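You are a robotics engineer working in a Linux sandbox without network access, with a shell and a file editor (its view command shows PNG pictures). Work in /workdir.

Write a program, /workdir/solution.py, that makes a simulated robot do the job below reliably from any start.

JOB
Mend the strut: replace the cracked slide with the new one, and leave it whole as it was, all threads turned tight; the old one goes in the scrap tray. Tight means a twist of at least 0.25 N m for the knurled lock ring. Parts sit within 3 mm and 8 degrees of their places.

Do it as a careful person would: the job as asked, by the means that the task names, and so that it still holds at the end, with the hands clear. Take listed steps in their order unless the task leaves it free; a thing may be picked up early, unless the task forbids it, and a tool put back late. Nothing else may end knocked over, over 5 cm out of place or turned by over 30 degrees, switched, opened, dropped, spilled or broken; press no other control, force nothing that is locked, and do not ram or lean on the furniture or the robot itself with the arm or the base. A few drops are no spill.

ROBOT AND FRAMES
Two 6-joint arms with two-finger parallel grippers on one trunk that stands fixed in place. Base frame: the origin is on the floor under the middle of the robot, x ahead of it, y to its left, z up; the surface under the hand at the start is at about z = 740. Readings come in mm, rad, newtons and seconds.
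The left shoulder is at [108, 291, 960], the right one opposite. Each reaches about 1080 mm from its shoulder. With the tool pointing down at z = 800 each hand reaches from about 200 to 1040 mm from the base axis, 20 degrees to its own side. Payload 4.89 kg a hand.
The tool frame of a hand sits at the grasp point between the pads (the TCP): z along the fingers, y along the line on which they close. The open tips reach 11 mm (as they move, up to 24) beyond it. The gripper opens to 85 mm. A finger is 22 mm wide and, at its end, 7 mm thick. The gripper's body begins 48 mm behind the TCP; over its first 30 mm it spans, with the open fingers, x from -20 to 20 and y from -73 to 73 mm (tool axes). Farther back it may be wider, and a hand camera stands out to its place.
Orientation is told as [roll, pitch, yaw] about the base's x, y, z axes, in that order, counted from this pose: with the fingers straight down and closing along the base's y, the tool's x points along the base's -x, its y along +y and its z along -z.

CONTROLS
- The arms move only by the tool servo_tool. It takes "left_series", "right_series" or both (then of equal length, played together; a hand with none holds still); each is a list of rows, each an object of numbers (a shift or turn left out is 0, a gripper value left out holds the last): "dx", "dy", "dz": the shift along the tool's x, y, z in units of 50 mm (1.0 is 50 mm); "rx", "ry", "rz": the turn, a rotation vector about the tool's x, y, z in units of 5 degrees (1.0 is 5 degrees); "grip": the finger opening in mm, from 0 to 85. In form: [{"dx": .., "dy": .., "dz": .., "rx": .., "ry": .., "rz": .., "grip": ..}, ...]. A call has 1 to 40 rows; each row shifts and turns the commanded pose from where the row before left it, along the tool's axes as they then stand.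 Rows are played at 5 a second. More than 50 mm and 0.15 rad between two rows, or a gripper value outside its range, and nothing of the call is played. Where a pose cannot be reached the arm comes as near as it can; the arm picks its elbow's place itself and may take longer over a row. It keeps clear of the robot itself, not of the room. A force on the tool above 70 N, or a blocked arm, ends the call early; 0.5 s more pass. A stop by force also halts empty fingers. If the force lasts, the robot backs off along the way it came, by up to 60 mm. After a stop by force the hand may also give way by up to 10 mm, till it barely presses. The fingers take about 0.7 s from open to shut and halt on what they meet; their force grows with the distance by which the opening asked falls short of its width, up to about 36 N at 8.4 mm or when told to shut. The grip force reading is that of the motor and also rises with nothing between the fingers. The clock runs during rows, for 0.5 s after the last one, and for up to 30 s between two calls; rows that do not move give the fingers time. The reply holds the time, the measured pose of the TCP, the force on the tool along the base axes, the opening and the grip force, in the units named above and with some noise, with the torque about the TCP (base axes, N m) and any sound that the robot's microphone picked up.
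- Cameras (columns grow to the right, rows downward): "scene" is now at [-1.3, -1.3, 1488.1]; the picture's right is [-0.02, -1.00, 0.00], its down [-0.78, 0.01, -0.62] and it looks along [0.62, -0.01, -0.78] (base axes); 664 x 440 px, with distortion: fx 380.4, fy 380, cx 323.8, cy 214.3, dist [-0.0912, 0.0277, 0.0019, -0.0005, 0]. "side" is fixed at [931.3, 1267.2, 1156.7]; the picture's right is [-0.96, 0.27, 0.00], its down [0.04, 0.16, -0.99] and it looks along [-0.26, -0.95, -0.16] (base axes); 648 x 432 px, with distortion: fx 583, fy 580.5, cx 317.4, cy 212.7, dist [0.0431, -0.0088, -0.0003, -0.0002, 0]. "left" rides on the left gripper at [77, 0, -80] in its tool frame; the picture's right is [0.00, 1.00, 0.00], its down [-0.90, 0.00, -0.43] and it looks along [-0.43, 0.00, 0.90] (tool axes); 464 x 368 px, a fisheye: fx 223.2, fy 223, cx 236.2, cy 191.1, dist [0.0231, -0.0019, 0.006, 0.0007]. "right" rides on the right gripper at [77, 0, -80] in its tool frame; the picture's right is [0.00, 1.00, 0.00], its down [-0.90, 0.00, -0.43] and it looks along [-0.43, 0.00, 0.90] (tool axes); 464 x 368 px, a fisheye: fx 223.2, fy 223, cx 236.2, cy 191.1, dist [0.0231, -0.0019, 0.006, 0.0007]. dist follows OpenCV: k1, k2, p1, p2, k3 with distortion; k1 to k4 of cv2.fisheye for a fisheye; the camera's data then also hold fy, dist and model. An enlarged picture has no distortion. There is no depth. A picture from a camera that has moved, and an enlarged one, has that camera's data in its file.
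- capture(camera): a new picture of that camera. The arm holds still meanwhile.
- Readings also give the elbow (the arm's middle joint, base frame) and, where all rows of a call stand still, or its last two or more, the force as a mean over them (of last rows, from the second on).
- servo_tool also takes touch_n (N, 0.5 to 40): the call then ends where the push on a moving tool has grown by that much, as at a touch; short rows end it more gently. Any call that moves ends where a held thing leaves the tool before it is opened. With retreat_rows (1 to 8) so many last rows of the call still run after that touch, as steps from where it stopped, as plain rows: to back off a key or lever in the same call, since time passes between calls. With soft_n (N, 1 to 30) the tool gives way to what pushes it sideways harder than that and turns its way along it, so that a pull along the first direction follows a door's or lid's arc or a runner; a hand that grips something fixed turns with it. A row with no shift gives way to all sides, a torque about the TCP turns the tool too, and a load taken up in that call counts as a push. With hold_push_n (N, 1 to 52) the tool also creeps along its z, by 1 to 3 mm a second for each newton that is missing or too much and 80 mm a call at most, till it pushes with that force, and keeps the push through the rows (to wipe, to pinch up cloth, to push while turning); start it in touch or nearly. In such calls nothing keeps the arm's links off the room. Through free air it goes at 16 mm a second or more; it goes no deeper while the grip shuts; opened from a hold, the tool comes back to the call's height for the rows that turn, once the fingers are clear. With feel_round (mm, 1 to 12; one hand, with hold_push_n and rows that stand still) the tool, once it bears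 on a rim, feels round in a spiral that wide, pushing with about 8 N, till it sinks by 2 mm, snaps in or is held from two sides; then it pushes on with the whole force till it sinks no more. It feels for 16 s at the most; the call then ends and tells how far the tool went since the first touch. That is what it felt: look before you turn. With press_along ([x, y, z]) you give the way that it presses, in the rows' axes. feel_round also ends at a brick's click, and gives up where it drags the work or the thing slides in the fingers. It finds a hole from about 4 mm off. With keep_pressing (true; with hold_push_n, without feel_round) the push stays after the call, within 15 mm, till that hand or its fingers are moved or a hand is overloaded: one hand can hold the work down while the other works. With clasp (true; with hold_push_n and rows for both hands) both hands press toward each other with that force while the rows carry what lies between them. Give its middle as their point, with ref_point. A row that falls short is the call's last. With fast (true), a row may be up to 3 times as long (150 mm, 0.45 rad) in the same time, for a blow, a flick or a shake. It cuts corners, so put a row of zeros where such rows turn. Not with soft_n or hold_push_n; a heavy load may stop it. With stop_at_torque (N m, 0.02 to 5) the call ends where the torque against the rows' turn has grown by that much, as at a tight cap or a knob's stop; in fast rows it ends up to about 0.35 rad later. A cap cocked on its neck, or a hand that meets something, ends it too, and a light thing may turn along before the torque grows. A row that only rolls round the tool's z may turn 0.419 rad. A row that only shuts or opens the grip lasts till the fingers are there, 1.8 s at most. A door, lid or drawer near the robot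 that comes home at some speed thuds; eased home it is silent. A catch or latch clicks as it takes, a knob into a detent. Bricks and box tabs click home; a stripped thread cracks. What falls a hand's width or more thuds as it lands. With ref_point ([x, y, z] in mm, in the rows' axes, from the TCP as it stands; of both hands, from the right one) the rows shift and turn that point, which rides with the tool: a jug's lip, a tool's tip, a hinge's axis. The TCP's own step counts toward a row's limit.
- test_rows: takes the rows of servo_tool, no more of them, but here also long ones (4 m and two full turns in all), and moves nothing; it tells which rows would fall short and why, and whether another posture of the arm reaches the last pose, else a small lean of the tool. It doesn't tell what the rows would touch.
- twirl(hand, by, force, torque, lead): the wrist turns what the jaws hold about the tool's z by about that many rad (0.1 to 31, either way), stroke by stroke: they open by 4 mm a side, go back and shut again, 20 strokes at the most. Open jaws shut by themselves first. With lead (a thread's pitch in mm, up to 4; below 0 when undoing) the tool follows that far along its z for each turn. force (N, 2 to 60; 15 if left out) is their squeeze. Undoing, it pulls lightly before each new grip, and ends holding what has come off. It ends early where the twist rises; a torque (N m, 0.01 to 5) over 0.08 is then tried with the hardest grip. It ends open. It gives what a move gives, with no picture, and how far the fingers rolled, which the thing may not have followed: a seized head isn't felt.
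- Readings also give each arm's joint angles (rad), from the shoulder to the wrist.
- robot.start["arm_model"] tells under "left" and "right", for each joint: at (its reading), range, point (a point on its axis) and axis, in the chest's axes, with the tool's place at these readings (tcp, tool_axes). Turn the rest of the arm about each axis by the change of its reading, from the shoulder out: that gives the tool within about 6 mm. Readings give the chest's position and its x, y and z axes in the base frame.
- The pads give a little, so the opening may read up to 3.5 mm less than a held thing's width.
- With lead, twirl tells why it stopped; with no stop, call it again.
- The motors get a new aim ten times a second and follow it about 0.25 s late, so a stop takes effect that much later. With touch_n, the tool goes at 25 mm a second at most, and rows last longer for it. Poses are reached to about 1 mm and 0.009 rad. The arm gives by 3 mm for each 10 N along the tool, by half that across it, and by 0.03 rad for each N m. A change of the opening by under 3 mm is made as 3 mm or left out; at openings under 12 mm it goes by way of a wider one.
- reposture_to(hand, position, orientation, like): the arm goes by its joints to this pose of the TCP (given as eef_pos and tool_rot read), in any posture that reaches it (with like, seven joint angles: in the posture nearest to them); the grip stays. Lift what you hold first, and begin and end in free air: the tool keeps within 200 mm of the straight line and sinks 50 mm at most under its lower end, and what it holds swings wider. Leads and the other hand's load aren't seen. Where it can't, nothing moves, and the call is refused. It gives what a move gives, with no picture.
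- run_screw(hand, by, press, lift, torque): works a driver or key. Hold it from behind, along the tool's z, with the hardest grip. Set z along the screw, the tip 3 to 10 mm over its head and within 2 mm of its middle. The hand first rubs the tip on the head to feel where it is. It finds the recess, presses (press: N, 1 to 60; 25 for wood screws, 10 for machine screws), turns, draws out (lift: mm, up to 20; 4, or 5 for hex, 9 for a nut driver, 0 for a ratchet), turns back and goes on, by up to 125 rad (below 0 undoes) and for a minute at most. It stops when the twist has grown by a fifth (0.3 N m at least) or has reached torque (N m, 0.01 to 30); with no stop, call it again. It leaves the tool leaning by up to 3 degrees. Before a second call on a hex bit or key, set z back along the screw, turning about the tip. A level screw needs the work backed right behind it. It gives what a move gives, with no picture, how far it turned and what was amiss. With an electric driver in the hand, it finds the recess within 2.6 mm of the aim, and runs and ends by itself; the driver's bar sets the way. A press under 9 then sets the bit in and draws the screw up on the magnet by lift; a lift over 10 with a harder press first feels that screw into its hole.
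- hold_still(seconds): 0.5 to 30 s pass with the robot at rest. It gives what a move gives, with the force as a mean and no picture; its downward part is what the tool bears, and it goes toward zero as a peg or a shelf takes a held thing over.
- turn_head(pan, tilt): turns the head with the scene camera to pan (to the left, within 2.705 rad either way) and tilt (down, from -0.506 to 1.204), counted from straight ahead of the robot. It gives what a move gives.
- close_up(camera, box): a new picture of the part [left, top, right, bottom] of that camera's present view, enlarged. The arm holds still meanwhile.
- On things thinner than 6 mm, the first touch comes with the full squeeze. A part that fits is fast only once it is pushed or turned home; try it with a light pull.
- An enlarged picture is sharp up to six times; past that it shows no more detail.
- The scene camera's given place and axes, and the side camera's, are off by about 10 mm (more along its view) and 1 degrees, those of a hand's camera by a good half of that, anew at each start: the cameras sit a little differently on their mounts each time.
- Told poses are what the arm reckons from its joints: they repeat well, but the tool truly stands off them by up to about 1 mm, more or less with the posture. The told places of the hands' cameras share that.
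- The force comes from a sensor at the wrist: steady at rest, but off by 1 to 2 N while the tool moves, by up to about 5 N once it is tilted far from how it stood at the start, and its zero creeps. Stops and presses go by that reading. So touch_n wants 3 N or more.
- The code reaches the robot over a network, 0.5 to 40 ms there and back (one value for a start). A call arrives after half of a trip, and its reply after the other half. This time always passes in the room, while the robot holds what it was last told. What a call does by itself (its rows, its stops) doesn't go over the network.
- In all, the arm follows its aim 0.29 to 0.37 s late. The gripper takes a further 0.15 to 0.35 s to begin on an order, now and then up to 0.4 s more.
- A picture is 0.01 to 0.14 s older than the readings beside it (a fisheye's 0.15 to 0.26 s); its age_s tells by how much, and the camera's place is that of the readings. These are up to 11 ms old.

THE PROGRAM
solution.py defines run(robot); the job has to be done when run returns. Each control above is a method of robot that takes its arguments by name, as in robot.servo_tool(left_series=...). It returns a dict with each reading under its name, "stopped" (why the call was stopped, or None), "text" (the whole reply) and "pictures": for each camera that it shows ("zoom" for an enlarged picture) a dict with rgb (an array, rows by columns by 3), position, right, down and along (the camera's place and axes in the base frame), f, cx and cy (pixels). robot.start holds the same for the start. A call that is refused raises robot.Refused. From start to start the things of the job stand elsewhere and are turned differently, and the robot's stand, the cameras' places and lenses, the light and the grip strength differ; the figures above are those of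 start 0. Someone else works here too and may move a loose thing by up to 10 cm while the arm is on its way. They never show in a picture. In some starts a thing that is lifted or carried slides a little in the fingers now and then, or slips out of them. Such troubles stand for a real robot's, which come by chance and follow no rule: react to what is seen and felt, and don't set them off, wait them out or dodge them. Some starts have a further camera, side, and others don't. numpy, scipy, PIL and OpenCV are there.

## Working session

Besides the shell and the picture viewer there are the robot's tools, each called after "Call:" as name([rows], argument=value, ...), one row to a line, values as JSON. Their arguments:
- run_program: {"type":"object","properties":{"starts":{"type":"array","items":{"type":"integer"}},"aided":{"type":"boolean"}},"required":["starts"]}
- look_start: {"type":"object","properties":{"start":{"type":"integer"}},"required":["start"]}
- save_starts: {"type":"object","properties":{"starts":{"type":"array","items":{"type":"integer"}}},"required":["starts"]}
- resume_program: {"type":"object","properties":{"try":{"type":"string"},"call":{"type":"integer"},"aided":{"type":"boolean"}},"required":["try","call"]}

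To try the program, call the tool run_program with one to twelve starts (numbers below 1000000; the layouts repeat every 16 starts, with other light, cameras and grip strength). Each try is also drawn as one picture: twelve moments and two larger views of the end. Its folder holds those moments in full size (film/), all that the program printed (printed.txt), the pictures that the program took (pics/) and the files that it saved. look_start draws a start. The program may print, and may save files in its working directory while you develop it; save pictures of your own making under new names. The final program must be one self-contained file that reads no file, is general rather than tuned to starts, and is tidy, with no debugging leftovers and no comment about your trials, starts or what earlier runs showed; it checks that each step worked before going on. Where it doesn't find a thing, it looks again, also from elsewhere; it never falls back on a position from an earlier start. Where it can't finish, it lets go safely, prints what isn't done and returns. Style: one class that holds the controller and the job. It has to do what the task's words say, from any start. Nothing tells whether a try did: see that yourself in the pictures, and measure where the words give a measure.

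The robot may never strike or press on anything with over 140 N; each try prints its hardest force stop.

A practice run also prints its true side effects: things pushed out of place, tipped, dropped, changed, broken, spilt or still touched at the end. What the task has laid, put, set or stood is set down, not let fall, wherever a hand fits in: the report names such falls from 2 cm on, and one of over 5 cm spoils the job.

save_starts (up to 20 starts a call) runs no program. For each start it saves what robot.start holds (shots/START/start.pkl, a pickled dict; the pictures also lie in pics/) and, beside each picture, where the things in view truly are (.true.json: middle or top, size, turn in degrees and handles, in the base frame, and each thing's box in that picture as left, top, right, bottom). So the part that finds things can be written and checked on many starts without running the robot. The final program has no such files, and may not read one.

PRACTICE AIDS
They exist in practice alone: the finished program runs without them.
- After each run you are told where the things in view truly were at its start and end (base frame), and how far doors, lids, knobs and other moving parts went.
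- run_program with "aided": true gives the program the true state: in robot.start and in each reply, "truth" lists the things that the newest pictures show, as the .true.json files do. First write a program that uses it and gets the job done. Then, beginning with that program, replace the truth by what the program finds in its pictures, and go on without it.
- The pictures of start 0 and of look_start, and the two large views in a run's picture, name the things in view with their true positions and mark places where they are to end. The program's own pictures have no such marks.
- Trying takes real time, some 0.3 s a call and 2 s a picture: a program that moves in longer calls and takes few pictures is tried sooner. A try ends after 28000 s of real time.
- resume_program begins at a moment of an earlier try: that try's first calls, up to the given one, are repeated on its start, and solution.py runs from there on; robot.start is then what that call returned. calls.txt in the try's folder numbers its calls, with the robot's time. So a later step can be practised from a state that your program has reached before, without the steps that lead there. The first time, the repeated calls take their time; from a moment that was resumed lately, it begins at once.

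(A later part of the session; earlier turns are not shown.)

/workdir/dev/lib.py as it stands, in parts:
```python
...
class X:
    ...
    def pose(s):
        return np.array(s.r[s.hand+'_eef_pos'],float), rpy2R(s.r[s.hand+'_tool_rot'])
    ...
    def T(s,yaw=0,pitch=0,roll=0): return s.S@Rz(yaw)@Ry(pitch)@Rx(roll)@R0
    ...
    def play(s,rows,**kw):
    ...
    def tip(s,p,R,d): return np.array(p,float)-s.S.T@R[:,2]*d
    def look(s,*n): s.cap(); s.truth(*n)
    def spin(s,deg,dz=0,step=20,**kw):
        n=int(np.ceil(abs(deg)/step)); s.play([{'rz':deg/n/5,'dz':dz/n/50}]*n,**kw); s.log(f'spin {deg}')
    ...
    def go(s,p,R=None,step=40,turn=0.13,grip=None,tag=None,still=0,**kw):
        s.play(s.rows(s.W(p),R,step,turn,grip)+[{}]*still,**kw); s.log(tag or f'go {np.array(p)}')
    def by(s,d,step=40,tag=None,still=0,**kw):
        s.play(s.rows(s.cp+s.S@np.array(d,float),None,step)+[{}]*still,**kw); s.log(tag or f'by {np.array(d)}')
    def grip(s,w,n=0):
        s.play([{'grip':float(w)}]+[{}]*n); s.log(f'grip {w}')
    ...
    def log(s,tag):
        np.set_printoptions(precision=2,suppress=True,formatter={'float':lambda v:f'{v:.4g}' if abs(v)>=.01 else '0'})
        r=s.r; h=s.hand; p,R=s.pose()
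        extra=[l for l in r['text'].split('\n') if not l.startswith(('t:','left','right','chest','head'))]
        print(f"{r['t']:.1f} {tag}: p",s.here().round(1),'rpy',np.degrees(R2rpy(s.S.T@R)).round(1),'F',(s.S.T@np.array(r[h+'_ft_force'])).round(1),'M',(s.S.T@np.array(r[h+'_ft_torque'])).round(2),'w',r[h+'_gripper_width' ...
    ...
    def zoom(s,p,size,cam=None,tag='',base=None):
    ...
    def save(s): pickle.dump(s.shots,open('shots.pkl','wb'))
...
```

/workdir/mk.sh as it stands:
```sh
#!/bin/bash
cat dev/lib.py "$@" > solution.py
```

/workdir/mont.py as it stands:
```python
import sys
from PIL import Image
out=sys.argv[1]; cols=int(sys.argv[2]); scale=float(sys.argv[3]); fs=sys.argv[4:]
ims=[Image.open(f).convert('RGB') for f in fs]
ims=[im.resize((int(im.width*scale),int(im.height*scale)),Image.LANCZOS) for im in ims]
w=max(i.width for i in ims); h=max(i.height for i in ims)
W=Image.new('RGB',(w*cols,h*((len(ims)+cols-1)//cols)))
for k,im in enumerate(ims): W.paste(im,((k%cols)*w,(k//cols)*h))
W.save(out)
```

Call:
resume_program(try="runs/008_start9", call=100, aided=true)

```text
start 9: the program ran to its end; ended at 201 s after 54 calls; force stops 1, the hardest at 70 N; side effects: leg jaw is still touched; leg worn was dropped, not set down; picture: runs/009_start9/film.png
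truly, at the start (base frame, mm): new slide middle [886.0, 484.0, 755.0], turned 31.0 degrees; brace tube middle [777.0, 218.0, 808.0], turned -135.0 degrees; brace pin middle [703.0, 159.0, 808.0], turned -135.0 degrees; spacer sleeve middle [689.0, 131.0, 833.0], turned -135.0 degrees; strap collar middle [682.0, 124.0, 851.0], turned -135.0 degrees; knurled lock ring middle [689.0, 131.0, 866.0], turned -135.0 degrees; eye cap middle [689.0, 131.0, 907.0], turned -135.0 degrees; cracked slide middle [699.0, 140.0, 807.0], turned -135.0 degrees; scrap tray top [459.0, -78.0, 744.0], turned -132.0 degrees; scrap tray middle [459.0, -78.0, 755.0], turned -132.0 degrees; set screw box middle [679.0, -269.0, 762.0], turned -138.0 degrees; strut leaflet middle [900.0, 40.0, 873.0], turned -142.0 degrees
truly, at the end (base frame, mm): new slide middle [687.0, 131.0, 931.0], turned -136.0 degrees; brace tube middle [651.0, 344.0, 753.0], turned -135.0 degrees; brace pin middle [553.0, 126.0, 747.0], turned -135.0 degrees; spacer sleeve middle [760.0, 357.0, 751.0], turned -130.0 degrees; strap collar middle [721.0, 308.0, 747.0], turned -1.0 degrees; knurled lock ring middle [647.0, 244.0, 748.0], turned 136.0 degrees; eye cap middle [598.0, 195.0, 767.0], turned -135.0 degrees; cracked slide middle [433.0, -103.0, 759.0], turned 67.0 degrees; scrap tray top [457.0, -77.0, 744.0], turned -131.0 degrees; strut leaflet middle [900.0, 40.0, 873.0], turned -142.0 degrees; scrap tray middle [457.0, -77.0, 755.0], turned -131.0 degrees; set screw box middle [679.0, -269.0, 762.0], turned -138.0 degrees
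y [-0.4 24.9 -0.3] F [-0.2 0.6 2] M [-0.08 -0.21 0.02] w 35.5 g 0.0 
172.8 grip 0: p [39.3 0.1 82.8] rpy [-0.4 24.8 -0.3] F [-0.1 0.6 2] M [-0.1 -0.21 0.04] w 19.2 g 31.7 
175.2 by [ 0  0 60]: p [39.2 -0.1 142.8] rpy [-0.2 25.1 -0.1] F [0.3 1 1] M [-0.13 -0.08 0.02] w 19.2 g 31.9 
177.4 by [ 0  0 62]: p [38.6 0.6 204.6] rpy [-0.1 25.1 -0.1] F [0 0.4 0.5] M [-0.04 -0.11 -0.02] w 19.2 g 31.5 
    T cracked slide [13.2 0.7 189] -136.0 0 [914.0, 944.0]
178.4 by [ 0  0 20]: p [38.7 0.6 224.6] rpy [-0.1 25.1 -0.1] F [-0.6 1 0.5] M [-0.11 -0.16 0.01] w 19.2 g 31.8 
180.6 go [-285.7 14.85 200]: p [-217.4 11.2 205.7] rpy [-0.2 25.2 -0.2] F [0.1 1.1 0.6] M [-0.1 -0.08 0.04] w 19.2 g 31.7 
181.5 go [-285.7 14.85 45]: p [-217.6 11.1 204.6] rpy [-0.1 25.1 -0.1] F [0.1 0.6 0.6] M [-0.05 -0.11 0.01] w 19.2 g 32.0 
183.2 by [  0   0 -25]: p [-217.6 10.8 179.7] rpy [-0.1 25.1 -0.1] F [0.1 1.1 1.6] M [-0.14 -0.17 0.04] w 19.2 g 31.4 
184.5 grip 36: p [-217.5 10.9 179.7] rpy [-0.2 25.1 -0.1] F [0.1 1.6 1.8] M [-0.2 -0.16 0.07] w 36.5 g 0.1 heard: thud
    T cracked slide [-344.6 16.3 19] 67.0 90 [741.0, 778.0]
185.8 by [  0   0 240]: p [-214 13.6 253.6] rpy [-0.7 28 0.6] F [0.9 1.8 1] M [-0.18 -0.06 0.08] w 36.5 g 0.1 stops so far: 1, the hardest at 70 N | stopped in row 4 (right hand): the force on the tool passed its limit at 70 N (the readings are from after the
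188.7 go [200 100 280]: p [200 98.8 285.9] rpy [-0.7 9.5 79.8] F [-0.9 0.1 0.3] M [-0.04 -0.15 -0.01] w 36.5 g 0.2 stops so far: 1, the hardest at 70 N
191.1 go [364.3 116.4 179.9]: p [319.7 111.4 210.2] rpy [-2.7 21.2 141] F [-0.5 -1.1 -0.3] M [0.08 -0.04 0.04] w 36.5 g 0.1 stops so far: 1, the hardest at 70 N
192.8 go [364.3 116.4 29.88]: p [363.8 116.2 29.4] rpy [-2.7 21.1 141] F [-0.6 -0.4 -0.5] M [0 -0.06 0.02] w 36.5 g 0.1 stops so far: 1, the hardest at 70 N
194.3 grip 0: p [363.9 116.1 29.5] rpy [-2.6 21.2 141] F [-0.8 -0.5 0.2] M [-0.01 -0.08 0.02] w 19.2 g 31.3 stops so far: 1, the hardest at 70 N
196.0 by [  0   0 200]: p [363.6 115.8 229.3] rpy [-2.7 21.1 141] F [0.1 -1 -1.2] M [0.08 0.01 0.01] w 19.2 g 32.0 stops so far: 1, the hardest at 70 N
198.5 go [200 100 240]: p [198.6 100.3 239.2] rpy [-0.2 24.8 79.8] F [-0.3 0.8 0.7] M [-0.04 -0.04 -0.02] w 19.2 g 32.2 stops so far: 1, the hardest at 70 N
201.3 go [39.07 0 203.9]: p [38.2 1.3 202.8] rpy [-0.1 24.7 -0.2] F [0.6 1.1 1] M [-0.14 -0.04 0.03] w 19.2 g 31.6 stops so far: 1, the hardest at 70 N
    T new slide [-1.7 1.4 191] -136.0 4 [914.0, 949.0]
```

```bash
cd /workdir; cut -c1-150 runs/009_start9/printed.txt | sed -n '1,26p' | sed 's/rpy \[[^]]*\]//'; P=runs/009_start9/pics; python3 mont.py view/a.png 4 0.9 $(ls $P/*zoom.png | tail -8)
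```

```text
144.2 by [ 0 20 60]: p [29.4 92.5 148.5]  F [0.4 -1.1 -0.3] M [0.16 0.07 -0.05] w 15.2 g 32.0 
145.7 by [-130   25    0]: p [-99.8 117.6 148.3]  F [0.4 -0.3 -0.6] M [0.01 0.06 -0.06] w 15.2 g 31.9 
147.0 go [-100  115   40]: p [-99.9 114.5 40.3]  F [0.2 0.1 0.8] M [0.02 0.04 -0.02] w 15.2 g 31.3 
148.4 by [  0   0 -20]: p [-100 114.6 29.2]  F [-0.4 -0.6 1] M [0.07 -0.07 0.01] w 14.8 g 32.1 stopped in row 1 (left hand): the
149.7 grip 28: p [-100 114.6 29.2]  F [-0.5 -0.4 0.8] M [0.06 -0.08 0.01] w 27.6 g 0.0 
    T brace pin [-100 92.6 7] -135.0 90 [740.0, 755.0]
150.8 by [ 0  0 60]: p [-100.3 115.4 88.9]  F [0 0.3 -0.3] M [-0.05 0.01 -0.05] w 27.6 g 0.1 
    T brace pin [-100 92.6 7] -135.0 90 [740.0, 755.0]
152.1 by [  0   0 120]: p [-100.1 114.6 209.1]  F [-0.1 -0.9 -0.2] M [0.11 -0.01 -0.05] w 27.6 g 0.0 
155.3 go [120   0 200]: p [120.6 0.4 199.5]  F [-0.6 -0.3 0.6] M [0.01 -0.1 -0.03] w 44.8 g 0.1 
156.6 go [120   0  85]: p [120.4 -0.4 85]  F [0.2 0.5 0.4] M [-0.11 0.03 -0.02] w 44.8 g 0.0 
158.6 grip 0: p [120.4 -0.2 84.6]  F [0.2 0.5 0.7] M [-0.07 0 -0.03] w 22.0 g 31.9 
160.4 by [ 0  0 30]: p [119.9 -0.1 114.5]  F [-0.4 -0.1 -1.6] M [0 -0.06 -0.04] w 22.0 g 31.7 
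    T brace tube [124.2 0 98] -135.0 0 [825.0, 852.0]
162.3 by [  0 180   0]: p [120.1 179.8 114.9]  F [-0.4 -0.1 -0.8] M [-0.04 -0.04 -0.02] w 22.0 g 32.2 
163.4 go [120 180  45]: p [119.8 179.9 44.7]  F [-0.1 -0.6 -1.1] M [0.07 0.01 -0.02] w 22.0 g 31.2 
165.0 by [  0   0 -25]: p [119.9 179.7 29.7]  F [0 0.1 -1.5] M [-0.03 0.01 -0.02] w 22.0 g 31.7 stopped in row 1 (left hand): the force o
166.4 grip 45: p [119.9 179.7 29.7]  F [-0.4 -0.1 0] M [-0.01 -0.04 -0.02] w 44.8 g 0.0 
    T brace tube [123.5 177.5 13] -135.0 12 [735.0, 771.0]
168.1 by [  0   0 170]: p [119.5 180.2 199.8]  F [0 0 0] M [-0.01 0.01 -0.04] w 44.8 g 0.2 
    T brace tube [123.5 177.5 13] -135.0 12 [735.0, 771.0]
169.8 go [39.07 0 221.9]: p [38.7 0.6 222.6]  F [0.3 1 1.5] M [-0.11 -0.09 0.04] w 35.9 g 0.0 
171.4 go [39.07 0 81.88]: p [39.3 0.1 82.9]  F [-0.2 0.6 2] M [-0.08 -0.21 0.02] w 35.5 g 0.0 
172.8 grip 0: p [39.3 0.1 82.8]  F [-0.1 0.6 2] M [-0.1 -0.21 0.04] w 19.2 g 31.7 
175.2 by [ 0  0 60]: p [39.2 -0.1 142.8]  F [0.3 1 1] M [-0.13 -0.08 0.02] w 19.2 g 31.9 
177.4 by [ 0  0 62]: p [38.6 0.6 204.6]  F [0 0.4 0.5] M [-0.04 -0.11 -0.02] w 19.2 g 31.5 
```

View /workdir/view/a.png

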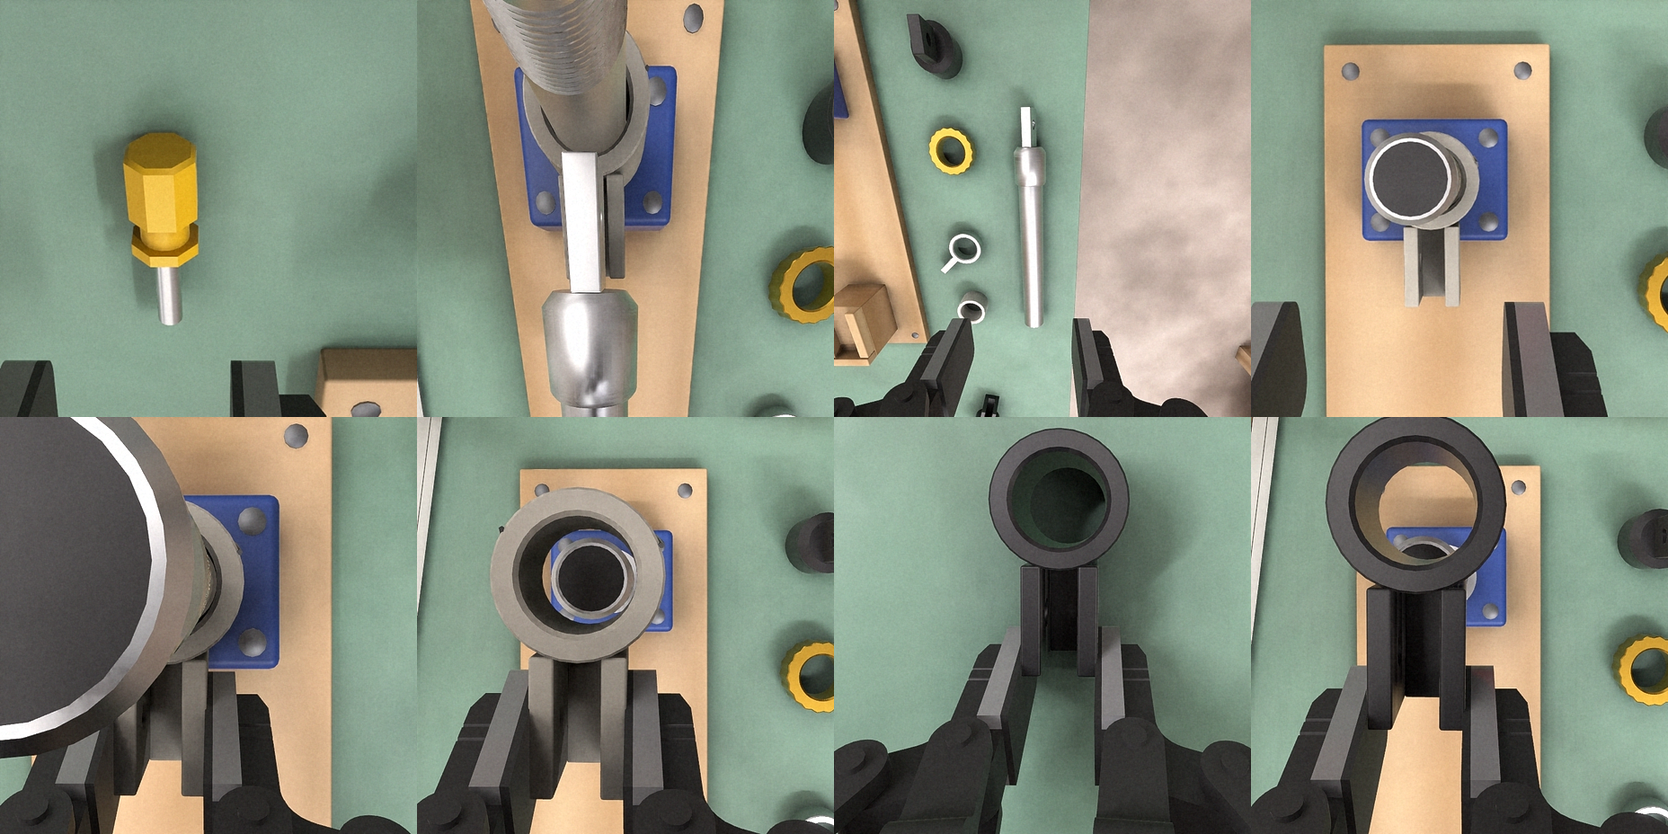

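```bash
cd /workdir
grep -n "177.4" runs/009_start9/calls.txt
cat > dev/e7.py <<'EOF'
def run(robot):
    x=X(robot,'left',(689.2,131.2),45)
    R=x.T(0,25); g=x.tip([34,0,71],R,12)
    for off in ([0,0],[1.5,0],[-1.5,0],[0,2],[0,3],[3,0],[-3,0]):
        x.go(g+[off[0],off[1],120],R); x.by([0,0,-30],step=5,touch_n=8,tag=f'off {off}'); x.look('crack')
    x.go(g+[0,0,120],R); x.by([0,0,-30],step=5,touch_n=8); x.go(g+[0,0,10],step=5,touch_n=8); x.by([0,0,-15],step=2,touch_n=4); x.grip(34); x.look('crack')
    x.by([0,0,130])
    R=x.T(0); x.go([120,177.5,200],R,grip=45); x.go([120,177.5,30]); x.grip(0); x.look('tube'); x.by([0,0,85]); x.look('tube'); x.zoom([30,177,98],60)
    x.save()
EOF
./mk.sh dev/e7.py
```

```text
134:134 177.4 s servo_tool
```

Call:
resume_program(try="runs/009_start9", call=134, aided=true)

```text
start 9: the program ran to its end; ended at 214 s after 35 calls; force stops 0; side effects: leg brace is still touched; picture: runs/010_start9/film.png
truly, at the start (base frame, mm): new slide middle [886.0, 484.0, 755.0], turned 31.0 degrees; brace tube middle [777.0, 218.0, 808.0], turned -135.0 degrees; brace pin middle [703.0, 159.0, 808.0], turned -135.0 degrees; spacer sleeve middle [689.0, 131.0, 833.0], turned -135.0 degrees; strap collar middle [682.0, 124.0, 851.0], turned -135.0 degrees; knurled lock ring middle [689.0, 131.0, 866.0], turned -135.0 degrees; eye cap middle [689.0, 131.0, 907.0], turned -135.0 degrees; cracked slide middle [699.0, 140.0, 807.0], turned -135.0 degrees; scrap tray top [459.0, -78.0, 744.0], turned -132.0 degrees; scrap tray middle [459.0, -78.0, 755.0], turned -132.0 degrees; set screw box middle [679.0, -269.0, 762.0], turned -138.0 degrees; strut leaflet middle [900.0, 40.0, 873.0], turned -142.0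 degrees
truly, at the end (base frame, mm): new slide middle [886.0, 484.0, 755.0], turned 31.0 degrees; brace tube middle [652.0, 343.0, 838.0], turned -135.0 degrees; brace pin middle [553.0, 126.0, 747.0], turned -135.0 degrees; spacer sleeve middle [760.0, 357.0, 751.0], turned -130.0 degrees; strap collar middle [721.0, 308.0, 747.0], turned -1.0 degrees; knurled lock ring middle [647.0, 244.0, 748.0], turned 136.0 degrees; eye cap middle [598.0, 195.0, 767.0], turned -135.0 degrees; cracked slide middle [698.0, 140.0, 807.0], turned -135.0 degrees; scrap tray top [459.0, -78.0, 744.0], turned -132.0 degrees; scrap tray middle [459.0, -78.0, 755.0], turned -132.0 degrees; strut leaflet middle [900.0, 40.0, 873.0], turned -142.0 degrees; set screw box middle [679.0, -269.0, 762.0], turned -138.0 degrees
F [0.6 0.8 0.9] M [-0.09 -0.02 0.04] w 19.2 g 31.7 
190.5 off [0, 3]: p [38.7 4.2 192.6] rpy [0.3 24.6 -0.2] F [-0.2 0.9 3] M [-0.13 -0.13 0.03] w 19.2 g 31.9 stopped in row 5 (left hand): the force on the tool changed by as much as was asked; the commanded pose now li
    T cracked slide [13.2 4.9 177] -136.0 1 [902.0, 932.0]
191.4 go [42.07 0 201.9]: p [41.9 0.6 202.4] rpy [0.3 25.3 0.3] F [-0.4 1.8 1.5] M [-0.23 -0.21 0.06] w 19.2 g 31.5 
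193.0 off [3, 0]: p [40.4 -0.3 188.1] rpy [0.2 25.6 0.3] F [-3.7 0.4 -0.2] M [-0.12 -0.08 0.02] w 19.2 g 31.9 stopped in row 5 (left hand): the force on the tool changed by as much as was asked; the commanded pose now li
    T cracked slide [14.6 -0.7 173] -135.0 2 [897.0, 929.0]
193.9 go [36.07 0 201.9]: p [36.9 0.8 202.3] rpy [-0.1 24.6 0.2] F [0 0.4 1.1] M [-0.03 -0.13 -0.02] w 19.2 g 31.8 
195.5 off [-3, 0]: p [37.7 0.1 191.1] rpy [-0.1 24.6 0.2] F [1.5 1.3 2] M [-0.18 -0.07 0.06] w 19.2 g 31.6 stopped in row 5 (left hand): the force on the tool changed by as much as was asked; the commanded pose now li
    T cracked slide [12.4 0 176] -135.0 1 [900.0, 931.0]
196.4 go [39.07 0 201.9]: p [38.5 1.1 200.9] rpy [0.3 25 -0.2] F [0.7 1.4 0.4] M [-0.18 -0.01 0.05] w 19.2 g 31.6 
198.2 by [  0   0 -30]: p [39.3 0 171.9] rpy [0.1 24.9 0] F [1.1 -0.8 2.6] M [-0.25 -0.3 0.16] w 19.2 g 31.7 
202.1 go [39.07 0 91.88]: p [39 0.1 93.2] rpy [0.1 24.9 0] F [1.5 -0.9 3.2] M [-0.17 -0.24 0.15] w 19.2 g 31.4 
204.3 by [  0   0 -15]: p [39 0.4 82.4] rpy [0.1 25 0] F [0.6 -0.1 2.2] M [-0.06 -0.1 0.04] w 19.2 g 31.7 stopped in row 8 (left hand): the force on the tool changed by as much as was asked; the commanded pose now li
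205.5 grip 34: p [38.3 0.6 82.3] rpy [0.1 25 0] F [0.3 0.6 1.7] M [-0.04 -0.15 0.01] w 34.4 g 0.0 
    T cracked slide [12.4 0 67] -135.0 0 [792.0, 822.0]
207.0 by [  0   0 130]: p [38.9 1 212.2] rpy [0.1 24.9 0] F [-0.4 0.9 0.6] M [-0.09 -0.13 0.01] w 34.4 g 0.1 
209.6 go [120 177.5 200]: p [120.7 177.6 200] rpy [-0.2 0 -0.3] F [0.1 -0.4 0.3] M [0.01 0.01 -0.03] w 45.6 g 0.1 
211.3 go [120 177.5 30]: p [120.6 176.3 29.8] rpy [-0.2 0 -0.3] F [-0.5 -0.1 0.6] M [-0.01 -0.08 0] w 45.6 g 0.0 
212.8 grip 0: p [120.5 176.4 29.6] rpy [-0.2 0 -0.3] F [-0.6 -0.1 0.4] M [0.01 -0.1 0] w 22.0 g 32.1 
    T brace tube [123.5 176.1 13] -135.0 17 [734.0, 772.0]
214.1 by [ 0  0 85]: p [120.8 176.4 115] rpy [-0.2 0 -0.3] F [-0.4 0.9 -1.6] M [-0.15 -0.06 -0.04] w 22.0 g 31.7 
    T brace tube [123.5 176.1 98] -135.0 17 [819.0, 857.0]
```

```bash
cd /workdir; grep -A1 " off " runs/010_start9/printed.txt | cut -c1-140 | head -14; P=runs/010_start9/pics; python3 mont.py view/a.png 1 1 $(ls $P/*zoom.png | tail -1)
```

```text
180.2 off [0, 0]: p [39.3 -0.1 172] rpy [-0.2 25.1 -0.1] F [-0.4 1.1 1.6] M [-0.13 -0.22 0.05] w 19.2 g 31.4 
    T cracked slide [13.9 0 156] -135.0 0 [881.0, 911.0]
--
183.0 off [1.5, 0]: p [39.7 -0.2 172.4] rpy [-0.1 25.2 0] F [-2.1 1.1 2.1] M [-0.11 -0.18 0.02] w 19.2 g 31.8 
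    T cracked slide [13.9 0 157] -135.0 0 [882.0, 912.0]
--
185.7 off [-1.5, 0]: p [38.5 -0.4 173.3] rpy [0 24.7 0.1] F [3.5 -0.1 2.4] M [-0.11 -0.18 0.06] w 19.2 g 31.7 
    T cracked slide [12.4 0 157] -135.0 0 [882.0, 912.0]
--
188.2 off [0, 2]: p [39.4 0.5 189.8] rpy [-0.4 25.1 0.1] F [-0.3 0.3 1] M [-0.22 -0.22 0.1] w 19.2 g 32.1 stopped in row 5 (left hand): the 
    T cracked slide [13.9 0 174] -135.0 1 [899.0, 930.0]
--
190.5 off [0, 3]: p [38.7 4.2 192.6] rpy [0.3 24.6 -0.2] F [-0.2 0.9 3] M [-0.13 -0.13 0.03] w 19.2 g 31.9 stopped in row 5 (left hand): the
    T cracked slide [13.2 4.9 177] -136.0 1 [902.0, 932.0]
```

View /workdir/view/a.png

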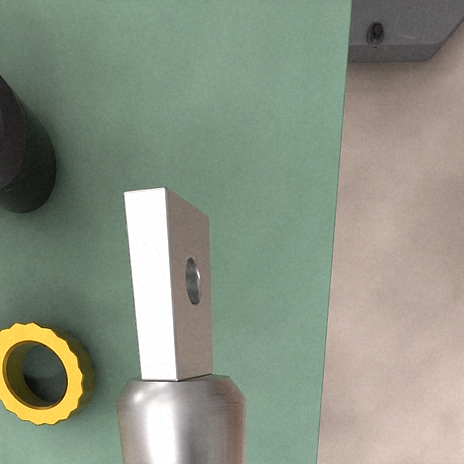

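```bash
cd /workdir; cat > dev/e8.py <<'EOF'
def run(robot):
    x=X(robot,'left',(689.2,131.2),45)
    R=x.T(0,0,-17); g=x.tip([120.3,0,68],R,17)
    x.go(g+[0,0,35],R); x.look('tube'); x.zoom([30,0,98],60); x.by([0,0,-45],step=3,touch_n=5); x.look('tube','crack'); x.grip(36); x.look('tube','crack'); x.zoom([30,0,78],60); x.by([0,0,130])
    R=x.T(-90,-15); x.go([-100,114.6,200],R,grip=28); x.go([-100,114.6,29.2]); x.grip(0); x.by([0,0,120]); x.look('pin')
    g=x.tip([30,27.5,68],R,21.3)
    x.go(g+[0,35,40])
    for off in ([0,0],[1,0],[-1,0],[0,1],[0,-1],[2,0],[0,2],[0,-2],[0,0]):
        x.go(g+[off[0],30,off[1]]); x.look('pin'); x.by([0,-33,0],step=3,touch_n=8,tag=f'off {off}'); x.look('pin','tube','crack')
    x.grip(28); x.by([0,10,40]); x.look('pin','tube','crack'); x.zoom([30,10,68],70); x.by([0,0,110])
    x.save()
EOF
./mk.sh dev/e8.py; tail -3 runs/010_start9/calls.txt
```

```text
167 214.1 s servo_tool
168 214.1 s capture
169 214.1 s close_up
```

Call:
resume_program(try="runs/010_start9", call=169, aided=true)

```text
start 9: the program ran to its end; ended at 261 s after 56 calls; force stops 0; side effects: none; picture: runs/011_start9/film.png
truly, at the start (base frame, mm): new slide middle [886.0, 484.0, 755.0], turned 31.0 degrees; brace tube middle [777.0, 218.0, 808.0], turned -135.0 degrees; brace pin middle [703.0, 159.0, 808.0], turned -135.0 degrees; spacer sleeve middle [689.0, 131.0, 833.0], turned -135.0 degrees; strap collar middle [682.0, 124.0, 851.0], turned -135.0 degrees; knurled lock ring middle [689.0, 131.0, 866.0], turned -135.0 degrees; eye cap middle [689.0, 131.0, 907.0], turned -135.0 degrees; cracked slide middle [699.0, 140.0, 807.0], turned -135.0 degrees; scrap tray top [459.0, -78.0, 744.0], turned -132.0 degrees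; scrap tray middle [459.0, -78.0, 755.0], turned -132.0 degrees; set screw box middle [679.0, -269.0, 762.0], turned -138.0 degrees; strut leaflet middle [900.0, 40.0, 873.0], turned -142.0 degrees
truly, at the end (base frame, mm): new slide middle [886.0, 484.0, 755.0], turned 31.0 degrees; brace tube middle [780.0, 216.0, 817.0], turned -132.0 degrees; brace pin middle [704.0, 158.0, 807.0], turned -134.0 degrees; spacer sleeve middle [760.0, 357.0, 751.0], turned -130.0 degrees; strap collar middle [721.0, 308.0, 747.0], turned -1.0 degrees; knurled lock ring middle [647.0, 244.0, 748.0], turned 136.0 degrees; eye cap middle [598.0, 195.0, 767.0], turned -135.0 degrees; cracked slide middle [700.0, 140.0, 807.0], turned -138.0 degrees; scrap tray top [459.0, -78.0, 744.0], turned -132.0 degrees; strut leaflet middle [900.0, 40.0, 873.0], turned -142.0 degrees; scrap tray middle [459.0, -78.0, 755.0], turned -132.0 degrees; set screw box middle [679.0, -269.0, 762.0], turned -138.0 degrees
rpy [0.3 -15 -90] F [0.3 0.3 0.9] M [-0.01 0.04 -0.04] w 14.8 g 32.0 
    T brace pin [32.2 41 66] -135.0 91 [799.0, 814.0]
247.6 off [2, 0]: p [31.3 53.7 88.2] rpy [0.3 -15.1 -90.1] F [-1 0.7 1.7] M [0.01 0.01 -0.07] w 14.8 g 31.9 stopped in row 6 (left hand): the force on the tool changed by as much as was asked; the commanded pose now li
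    T brace tube [124.2 -4.2 77] -133.0 78 [792.0, 842.0]
    T brace pin [31.5 31.8 67] -135.0 91 [799.0, 814.0]
    T cracked slide [13.9 -1.4 67] -138.0 3 [790.0, 824.0]
248.5 go [30 63.01 90.57]: p [30.6 63 89.7] rpy [0.3 -15.1 -90] F [-0.1 -0.2 0.6] M [0.07 0 -0.03] w 14.8 g 31.6 
    T brace pin [30.8 41 68] -135.0 91 [801.0, 816.0]
251.4 off [0, 2]: p [30.1 30.6 89.7] rpy [0.2 -15 -90.1] F [-1.8 1.8 0.4] M [-0.01 0.05 -0.1] w 14.8 g 32.2 
    T brace tube [124.2 -4.2 77] -133.0 83 [793.0, 841.0]
    T brace pin [30.1 7.8 68] -135.0 91 [800.0, 816.0]
    T cracked slide [13.2 -0.7 67] -138.0 3 [790.0, 824.0]
252.3 go [30 63.01 86.57]: p [29.8 63.2 86.4] rpy [0.3 -15.1 -90] F [-0.5 0.4 -0.3] M [-0.08 -0.09 -0.01] w 14.8 g 32.0 
    T brace pin [30.1 40.3 65] -135.0 91 [797.0, 813.0]
253.9 off [0, -2]: p [30.5 54.9 86.1] rpy [0.3 -15 -90] F [-0.6 2.3 -0.3] M [-0.12 -0.11 0.02] w 14.8 g 31.9 stopped in row 5 (left hand): the force on the tool changed by as much as was asked; the commanded pose now li
    T brace tube [124.2 -4.2 77] -132.0 83 [793.0, 842.0]
    T brace pin [30.8 32.5 65] -135.0 91 [797.0, 813.0]
    T cracked slide [13.9 -1.4 67] -139.0 3 [790.0, 824.0]
254.8 go [30 63.01 88.57]: p [29.4 62.6 89.1] rpy [0.3 -15.1 -90] F [-0.6 -0.4 -0.1] M [0.04 -0.09 -0.01] w 14.8 g 32.1 
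    T brace pin [29.4 41 68] -135.0 91 [800.0, 816.0]
257.7 off [0, 0]: p [29.8 30.5 88.7] rpy [0.3 -14.9 -90] F [0.6 3.2 1.2] M [0.03 0.03 -0.04] w 14.8 g 31.7 
    T brace tube [124.2 -4.2 77] -132.0 83 [793.0, 841.0]
    T brace pin [29.4 8.5 67] -135.0 91 [799.0, 815.0]
    T cracked slide [13.9 -1.4 67] -138.0 3 [790.0, 824.0]
258.8 grip 28: p [29.1 29.7 88.8] rpy [0.4 -14.9 -90] F [-0.1 0.8 0.8] M [-0.08 -0.02 -0.04] w 27.6 g 0.1 
259.9 by [ 0 10 40]: p [29.6 39.7 128.6] rpy [0.4 -14.9 -90] F [0.3 -0.3 -0.3] M [0.04 0.04 -0.04] w 27.6 g 0.1 
    T brace tube [124.2 -4.2 77] -132.0 83 [793.0, 841.0]
    T brace pin [29.4 8.5 67] -134.0 94 [797.0, 817.0]
    T cracked slide [13.9 -1.4 67] -138.0 3 [790.0, 824.0]
261.2 by [  0   0 110]: p [29.7 39.6 238.5] rpy [0.4 -14.9 -90] F [-0.4 -0.6 -0.1] M [0.08 -0.04 -0.02] w 27.6 g 0.0
```

```bash
cd /workdir; R=$(ls -d runs/* | tail -1); grep -v -E "^[0-9.]+ go " $R/printed.txt | cut -c1-125 | sed 's/rpy \[[^]]*\]//; s/M \[[^]]*\]//; s/\[[0-9.]*, [0-9.]*\]$//'; P=$R/pics; python3 mont.py view/a.png 3 0.9 $(ls $P/*zoom.png | tail -3); tail -1 $R/calls.txt
```

```text
    T brace tube [123.5 0.7 103] -135.0 1 
218.9 by [  0   0 -45]: p [121.3 6.3 102]  F [-0.3 0.6 -0.6]  w 22.0 g 31.5 stopped in
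    T brace tube [124.2 1.4 86] -136.0 4 
    T cracked slide [12.4 0 67] -133.0 1 
220.2 grip 36: p [121.2 6.4 102.4]  F [-0.6 -0.1 0.1]  w 35.9 g 0.1 
    T brace tube [124.2 -2.8 77] -134.0 77 
    T cracked slide [13.9 0 67] -134.0 3 
221.7 by [  0   0 130]: p [120.2 6.4 232.6]  F [0.1 -0.4 -0.7]  w 35.9 g 0.1 
227.9 grip 0: p [-100.6 114.9 29]  F [-0.8 0.1 1.2]  w 14.8 g 31.9 
229.2 by [  0   0 120]: p [-101.3 114.1 149]  F [-0.6 -0.4 -0.2]  w 14.8 g 32.4 
    T brace pin [-100.7 91.9 127] -136.0 90 
    T brace pin [30.1 40.3 67] -136.0 90 
233.4 off [0, 0]: p [30.5 53.1 88.9]  F [0.3 0.4 0.9]  w 14.8 g 32.2 stopped in row 5 
    T brace tube [124.2 -4.2 77] -133.0 75 
    T brace pin [30.8 31.1 67] -135.0 90 
    T cracked slide [13.2 -0.7 67] -138.0 3 
    T brace pin [30.8 41 66] -135.0 90 
236.1 off [1, 0]: p [30.7 53.3 88.6]  F [-0.6 -0.7 1.4]  w 14.8 g 31.5 stopped in row 6 (l
    T brace tube [124.2 -4.2 77] -133.0 74 
    T brace pin [30.8 31.1 67] -135.0 90 
    T cracked slide [13.9 -1.4 67] -138.0 3 
    T brace pin [28.7 41.7 66] -135.0 90 
238.6 off [-1, 0]: p [29.3 54.2 87.8]  F [1.1 0.4 0.7]  w 14.8 g 31.8 stopped in row 5 
    T brace tube [124.2 -4.2 77] -133.0 74 
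    T brace pin [29.4 32.5 66] -135.0 90 
    T cracked slide [13.9 -1.4 67] -138.0 3 
    T brace pin [29.4 41 68] -135.0 90 
242.4 off [0, 1]: p [29.7 30.4 89.2]  F [1.2 0.8 -0.4]  w 14.8 g 31.9 
    T brace tube [124.2 -4.2 77] -133.0 74 
    T brace pin [29.4 8.5 67] -135.0 90 
    T cracked slide [13.9 -1.4 67] -137.0 3 
    T brace pin [29.4 41 66] -135.0 91 
245.0 off [0, -1]: p [30.2 53.4 88.4]  F [0 -0.4 0.8]  w 14.8 g 31.9 stopped in row 6 
    T brace tube [124.2 -4.2 77] -133.0 78 
    T brace pin [30.1 31.8 67] -135.0 91 
    T cracked slide [13.9 -1.4 67] -138.0 3 
    T brace pin [32.2 41 66] -135.0 91 
247.6 off [2, 0]: p [31.3 53.7 88.2]  F [-1 0.7 1.7]  w 14.8 g 31.9 stopped in row 6 
    T brace tube [124.2 -4.2 77] -133.0 78 
    T brace pin [31.5 31.8 67] -135.0 91 
    T cracked slide [13.9 -1.4 67] -138.0 3 
    T brace pin [30.8 41 68] -135.0 91 
251.4 off [0, 2]: p [30.1 30.6 89.7]  F [-1.8 1.8 0.4]  w 14.8 g 32.2 
    T brace tube [124.2 -4.2 77] -133.0 83 
    T brace pin [30.1 7.8 68] -135.0 91 
    T cracked slide [13.2 -0.7 67] -138.0 3 
    T brace pin [30.1 40.3 65] -135.0 91 
253.9 off [0, -2]: p [30.5 54.9 86.1]  F [-0.6 2.3 -0.3]  w 14.8 g 31.9 stopped in row 5
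    T brace tube [124.2 -4.2 77] -132.0 83 
    T brace pin [30.8 32.5 65] -135.0 91 
    T cracked slide [13.9 -1.4 67] -139.0 3 
    T brace pin [29.4 41 68] -135.0 91 
257.7 off [0, 0]: p [29.8 30.5 88.7]  F [0.6 3.2 1.2]  w 14.8 g 31.7 
    T brace tube [124.2 -4.2 77] -132.0 83 
    T brace pin [29.4 8.5 67] -135.0 91 
    T cracked slide [13.9 -1.4 67] -138.0 3 
258.8 grip 28: p [29.1 29.7 88.8]  F [-0.1 0.8 0.8]  w 27.6 g 0.1 
259.9 by [ 0 10 40]: p [29.6 39.7 128.6]  F [0.3 -0.3 -0.3]  w 27.6 g 0.1 
    T brace tube [124.2 -4.2 77] -132.0 83 
    T brace pin [29.4 8.5 67] -134.0 94 
    T cracked slide [13.9 -1.4 67] -138.0 3 
261.2 by [  0   0 110]: p [29.7 39.6 238.5]  F [-0.4 -0.6 -0.1]  w 27.6 g 0.0 
225 261.2 s servo_tool
```

```bash
cd /workdir
cat > dev/e9.py <<'EOF'
def run(robot):
    x=X(robot,'left',(689.2,131.2),45)
    x.S=np.eye(3); x.O=np.zeros(3)
    x.log=lambda t:None; x.sync=lambda h:None
    rng=np.random.default_rng(0)
    P=np.array([700,400,1060.])
    def rep(tag):
        p,R=x.pose(); print(tag,(p-x.cp).round(2),np.degrees(Rot.from_matrix(R@x.cR.T).as_rotvec()).round(2))
    for mode in (0,1,2,3):
      for k in range(5):
        p=P+rng.uniform(-20,20,3); R=x.T(*rng.uniform(-10,10,3))
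        if mode==0: x.go(p,R)
        else:
            a=[0,3,5,8][mode]
            x.go(p+a,Rot.from_rotvec(np.radians([a/2]*3)).as_matrix()@R); x.go(p,R)
        rep(mode)
EOF
./mk.sh dev/e9.py
```

```text
(no output)
```

Call:
run_program(starts=[0], aided=true)

```text
start 0: the program ran to its end; ended at 38 s after 35 calls; force stops 0; side effects: none; picture: runs/012_start0/film.png
truly, at the start (base frame, mm): new slide middle [885.0, 205.0, 755.0], turned 53.0 degrees; brace tube middle [777.0, 218.0, 808.0], turned -135.0 degrees; brace pin middle [703.0, 159.0, 808.0], turned -135.0 degrees; spacer sleeve middle [689.0, 131.0, 833.0], turned -135.0 degrees; strap collar middle [682.0, 124.0, 851.0], turned -135.0 degrees; knurled lock ring middle [689.0, 131.0, 866.0], turned -135.0 degrees; eye cap middle [689.0, 131.0, 907.0], turned -135.0 degrees; cracked slide middle [699.0, 140.0, 807.0], turned -135.0 degrees; scrap tray top [458.0, -53.0, 744.0], turned -129.0 degrees; scrap tray middle [458.0, -53.0, 755.0], turned -129.0 degrees; set screw box middle [679.0, -269.0, 762.0], turned -138.0 degrees; strut leaflet middle [857.0, -22.0, 873.0], turned -133.0 degrees
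truly, at the end (base frame, mm): new slide middle [885.0, 205.0, 755.0], turned 53.0 degrees; brace tube middle [777.0, 218.0, 808.0], turned -135.0 degrees; brace pin middle [703.0, 159.0, 808.0], turned -135.0 degrees; spacer sleeve middle [689.0, 131.0, 833.0], turned -135.0 degrees; strap collar middle [682.0, 124.0, 851.0], turned -135.0 degrees; knurled lock ring middle [689.0, 131.0, 866.0], turned -135.0 degrees; eye cap middle [689.0, 131.0, 907.0], turned -135.0 degrees; cracked slide middle [699.0, 140.0, 807.0], turned -135.0 degrees; scrap tray top [458.0, -53.0, 744.0], turned -129.0 degrees; scrap tray middle [458.0, -53.0, 755.0], turned -129.0 degrees; set screw box middle [679.0, -269.0, 762.0], turned -138.0 degrees; strut leaflet middle [857.0, -22.0, 873.0], turned -133.0 degrees
0 [-0.38 -0.49 -0.34] [ 0.04 -0.09 -0.08]
0 [-0.07 -0.28  0.26] [ 0.05 -0.12  0.12]
0 [ 0.   -0.04 -0.69] [-0.21 -0.08 -0.19]
0 [-0.09 -0.21 -0.53] [ 0.02 -0.15 -0.05]
0 [-0.12  0.35 -0.19] [ 0.1  -0.09  0.18]
1 [-0.04  0.04 -0.3 ] [ 0.19 -0.09 -0.02]
1 [-0.23  0.02  0.64] [ 0.06 -0.06 -0.08]
1 [-0.37  0.18 -0.06] [ 0.13 -0.14  0.11]
1 [-0.46 -0.01 -0.28] [ 0.23  0.01 -0.03]
1 [ 0.06  0.19 -0.31] [0.3  0.03 0.23]
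2 [-0.68 -0.04 -0.13] [ 0.06 -0.15  0.  ]
2 [-0.78  0.32 -0.5 ] [-0.13 -0.04 -0.13]
2 [-0.12  0.52 -0.1 ] [ 0.18 -0.    0.17]
2 [-0.16 -0.2   0.79] [ 0.01  0.1  -0.06]
2 [-0.19  0.22  0.55] [ 0.26 -0.17 -0.02]
3 [-0.3   0.08  0.31] [ 0.07  0.07 -0.18]
3 [-0.05  0.49  0.2 ] [ 0.16 -0.21  0.03]
3 [-0.38  0.26 -0.05] [ 0.09 -0.06 -0.2 ]
3 [0.08 0.42 0.33] [-0.13 -0.07 -0.07]
3 [ 0.08 -0.01 -0.06] [-0.06 -0.11 -0.14]
```

```bash
cd /workdir; cat > dev/e9.py <<'EOF'
def run(robot):
    x=X(robot,'left',(689.2,131.2),45)
    x.S=np.eye(3); x.O=np.zeros(3)
    x.log=lambda t:None; x.sync=lambda h:None
    def rep(tag):
        p,R=x.pose(); print(tag,p,(p-x.cp).round(1),np.degrees(Rot.from_matrix(R@x.cR.T).as_rotvec()).round(1))
    x.go([700,400,1060],x.T(45,15),still=3); rep('s')
    for k in range(6): x.by([5.3,0,0],still=3); rep('x')
    for k in range(5): x.by([0,0,-5.3],still=3); rep('z')
    for k in range(5): x.by([2.2,2.2,0],still=3); rep('xy')
    for k in range(5):
        x.play([{'rz':.8,'dx':.1},{'rz':-.8,'dx':0},{},{}]); x.by(-x.cR[:,0]*5,still=3); rep('loop')
EOF
./mk.sh dev/e9.py
```

```text
(no output)
```

Call:
run_program(starts=[0])

```text
start 0: the program ran to its end; ended at 41 s after 27 calls; force stops 0; side effects: none; picture: runs/013_start0/film.png
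truly, at the start (base frame, mm): new slide middle [885.0, 205.0, 755.0], turned 53.0 degrees; brace tube middle [777.0, 218.0, 808.0], turned -135.0 degrees; brace pin middle [703.0, 159.0, 808.0], turned -135.0 degrees; spacer sleeve middle [689.0, 131.0, 833.0], turned -135.0 degrees; strap collar middle [682.0, 124.0, 851.0], turned -135.0 degrees; knurled lock ring middle [689.0, 131.0, 866.0], turned -135.0 degrees; eye cap middle [689.0, 131.0, 907.0], turned -135.0 degrees; cracked slide middle [699.0, 140.0, 807.0], turned -135.0 degrees; scrap tray top [458.0, -53.0, 744.0], turned -129.0 degrees; scrap tray middle [458.0, -53.0, 755.0], turned -129.0 degrees; set screw box middle [679.0, -269.0, 762.0], turned -138.0 degrees; strut leaflet middle [857.0, -22.0, 873.0], turned -133.0 degrees
truly, at the end (base frame, mm): new slide middle [885.0, 205.0, 755.0], turned 53.0 degrees; brace tube middle [777.0, 218.0, 808.0], turned -135.0 degrees; brace pin middle [703.0, 159.0, 808.0], turned -135.0 degrees; spacer sleeve middle [689.0, 131.0, 833.0], turned -135.0 degrees; strap collar middle [682.0, 124.0, 851.0], turned -135.0 degrees; knurled lock ring middle [689.0, 131.0, 866.0], turned -135.0 degrees; eye cap middle [689.0, 131.0, 907.0], turned -135.0 degrees; cracked slide middle [699.0, 140.0, 807.0], turned -135.0 degrees; scrap tray top [458.0, -53.0, 744.0], turned -129.0 degrees; scrap tray middle [458.0, -53.0, 755.0], turned -129.0 degrees; set screw box middle [679.0, -269.0, 762.0], turned -138.0 degrees; strut leaflet middle [857.0, -22.0, 873.0], turned -133.0 degrees; piping strip middle [1021.0, 605.0, 762.0], turned -135.0 degrees
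s [ 699.8  399.9 1060.1] [-0.2 -0.1  0.1] [ 0.2  0.  -0.1]
x [ 705.   399.7 1060. ] [-0.3 -0.3  0. ] [ 0.2  0.  -0.1]
x [ 710.4  399.8 1060.3] [-0.2 -0.2  0.3] [ 0.2  0.  -0.1]
x [ 715.6  399.6 1060.2] [-0.3 -0.4  0.2] [ 0.2  0.  -0.1]
x [ 720.7  399.7 1060.5] [-0.5 -0.3  0.5] [ 0.2  0.  -0.1]
x [ 726.   399.6 1060.2] [-0.5 -0.4  0.2] [ 0.2  0.  -0.1]
x [ 731.8  399.7 1059.7] [ 0.  -0.3 -0.3] [ 0.2  0.  -0.1]
z [ 731.7  399.6 1054.9] [-0.1 -0.4  0.2] [ 0.2  0.  -0.1]
z [ 731.7  399.7 1049.8] [-0.1 -0.3  0.4] [ 0.2  0.  -0.1]
z [ 731.7  399.7 1044.7] [-0.1 -0.3  0.6] [ 0.2  0.  -0.1]
z [ 731.6  400.2 1039.1] [-0.2  0.2  0.3] [ 0.2  0.  -0.1]
z [ 731.4  400.4 1034. ] [-0.4  0.4  0.5] [ 0.2  0.  -0.1]
xy [ 733.7  402.2 1033.9] [-0.3  0.   0.4] [ 0.2  0.  -0.1]
xy [ 735.8  404.1 1033.8] [-0.4 -0.3  0.3] [ 0.2  0.  -0.1]
xy [ 738.6  406.9 1034.3] [0.2 0.3 0.8] [ 0.2  0.  -0.1]
xy [ 740.5  408.8 1034. ] [-0.1  0.   0.5] [ 0.2  0.  -0.1]
xy [ 742.6  410.9 1034.1] [-0.2 -0.1  0.6] [ 0.2  0.  -0.1]
loop [ 742.5  411.  1033.9] [-0.3  0.   0.4] [0.1 0.2 0. ]
loop [ 742.9  411.  1033.3] [ 0.1  0.  -0.2] [0.1 0.2 0. ]
loop [ 742.6  410.8 1033.3] [-0.2 -0.2 -0.2] [0.2 0.  0. ]
loop [ 742.3  410.9 1033.6] [-0.5 -0.1  0.1] [ 0.2  0.  -0.1]
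loop [ 742.9  411.2 1033.3] [ 0.1  0.2 -0.2] [0.2 0.  0. ]
```

```bash
cd /workdir
cat > dev/e10.py <<'EOF'
def run(robot):
    x=X(robot,'left',(689.2,131.2),45)
    x.go([210,110,230],x.T(0),grip=50); x.go([209.7,109.6,36.3]); x.grip(0); x.go([210,110,215]); x.go([0,0,215]); x.go([0,0,112],step=8,touch_n=6); x.grip(42); x.look('spacer'); x.go([0,0,230])
    x.go([139.7,110,200],x.T(-46),grip=50); x.go([139.7,110,25]); x.grip(0); x.go([140,110,205]); x.go([0,0,205],x.T(-110)); x.go([0,0,205],x.T(-180)); x.go([0,0,124],step=8,touch_n=6); x.grip(42); x.look('collar'); x.go([0,0,230])
    x.go([0,0,230],x.T(-90))
    x.go([50,110,200],x.T(0),grip=55); x.go([49.9,109.6,26]); x.grip(0); x.go([50,110,205]); x.go([0,0,205],x.T(90)); x.go([0,0,140],step=8,touch_n=5); x.look('ring')
    for k in range(9):
        x.spin(180,0.75,step=12,stop_at_torque=0.15); x.look('ring','collar')
        if x.r['stopped']: break
        x.grip(48); x.spin(-180); x.grip(0)
    for k in range(3):
        x.spin(20,0,step=2,stop_at_torque=0.08,); x.play([{},{},{}]); x.log('still'); x.look('ring','collar')
    x.grip(50); x.look('ring','collar'); x.by([0,0,90])
    x.save()
EOF
./mk.sh dev/e10.py
cat > show.sh <<'EOF'
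#!/bin/bash
R=${1:-$(ls -d runs/* | tail -1)}
grep -v -E "^[0-9.]+ (go|grip) " $R/printed.txt | cut -c1-170 | sed 's/\[[0-9.]*, [0-9.]*\]$//; s/stopped in row/STOP/'; tail -1 $R/calls.txt
EOF
chmod +x show.sh
```

```text
(no output)
```

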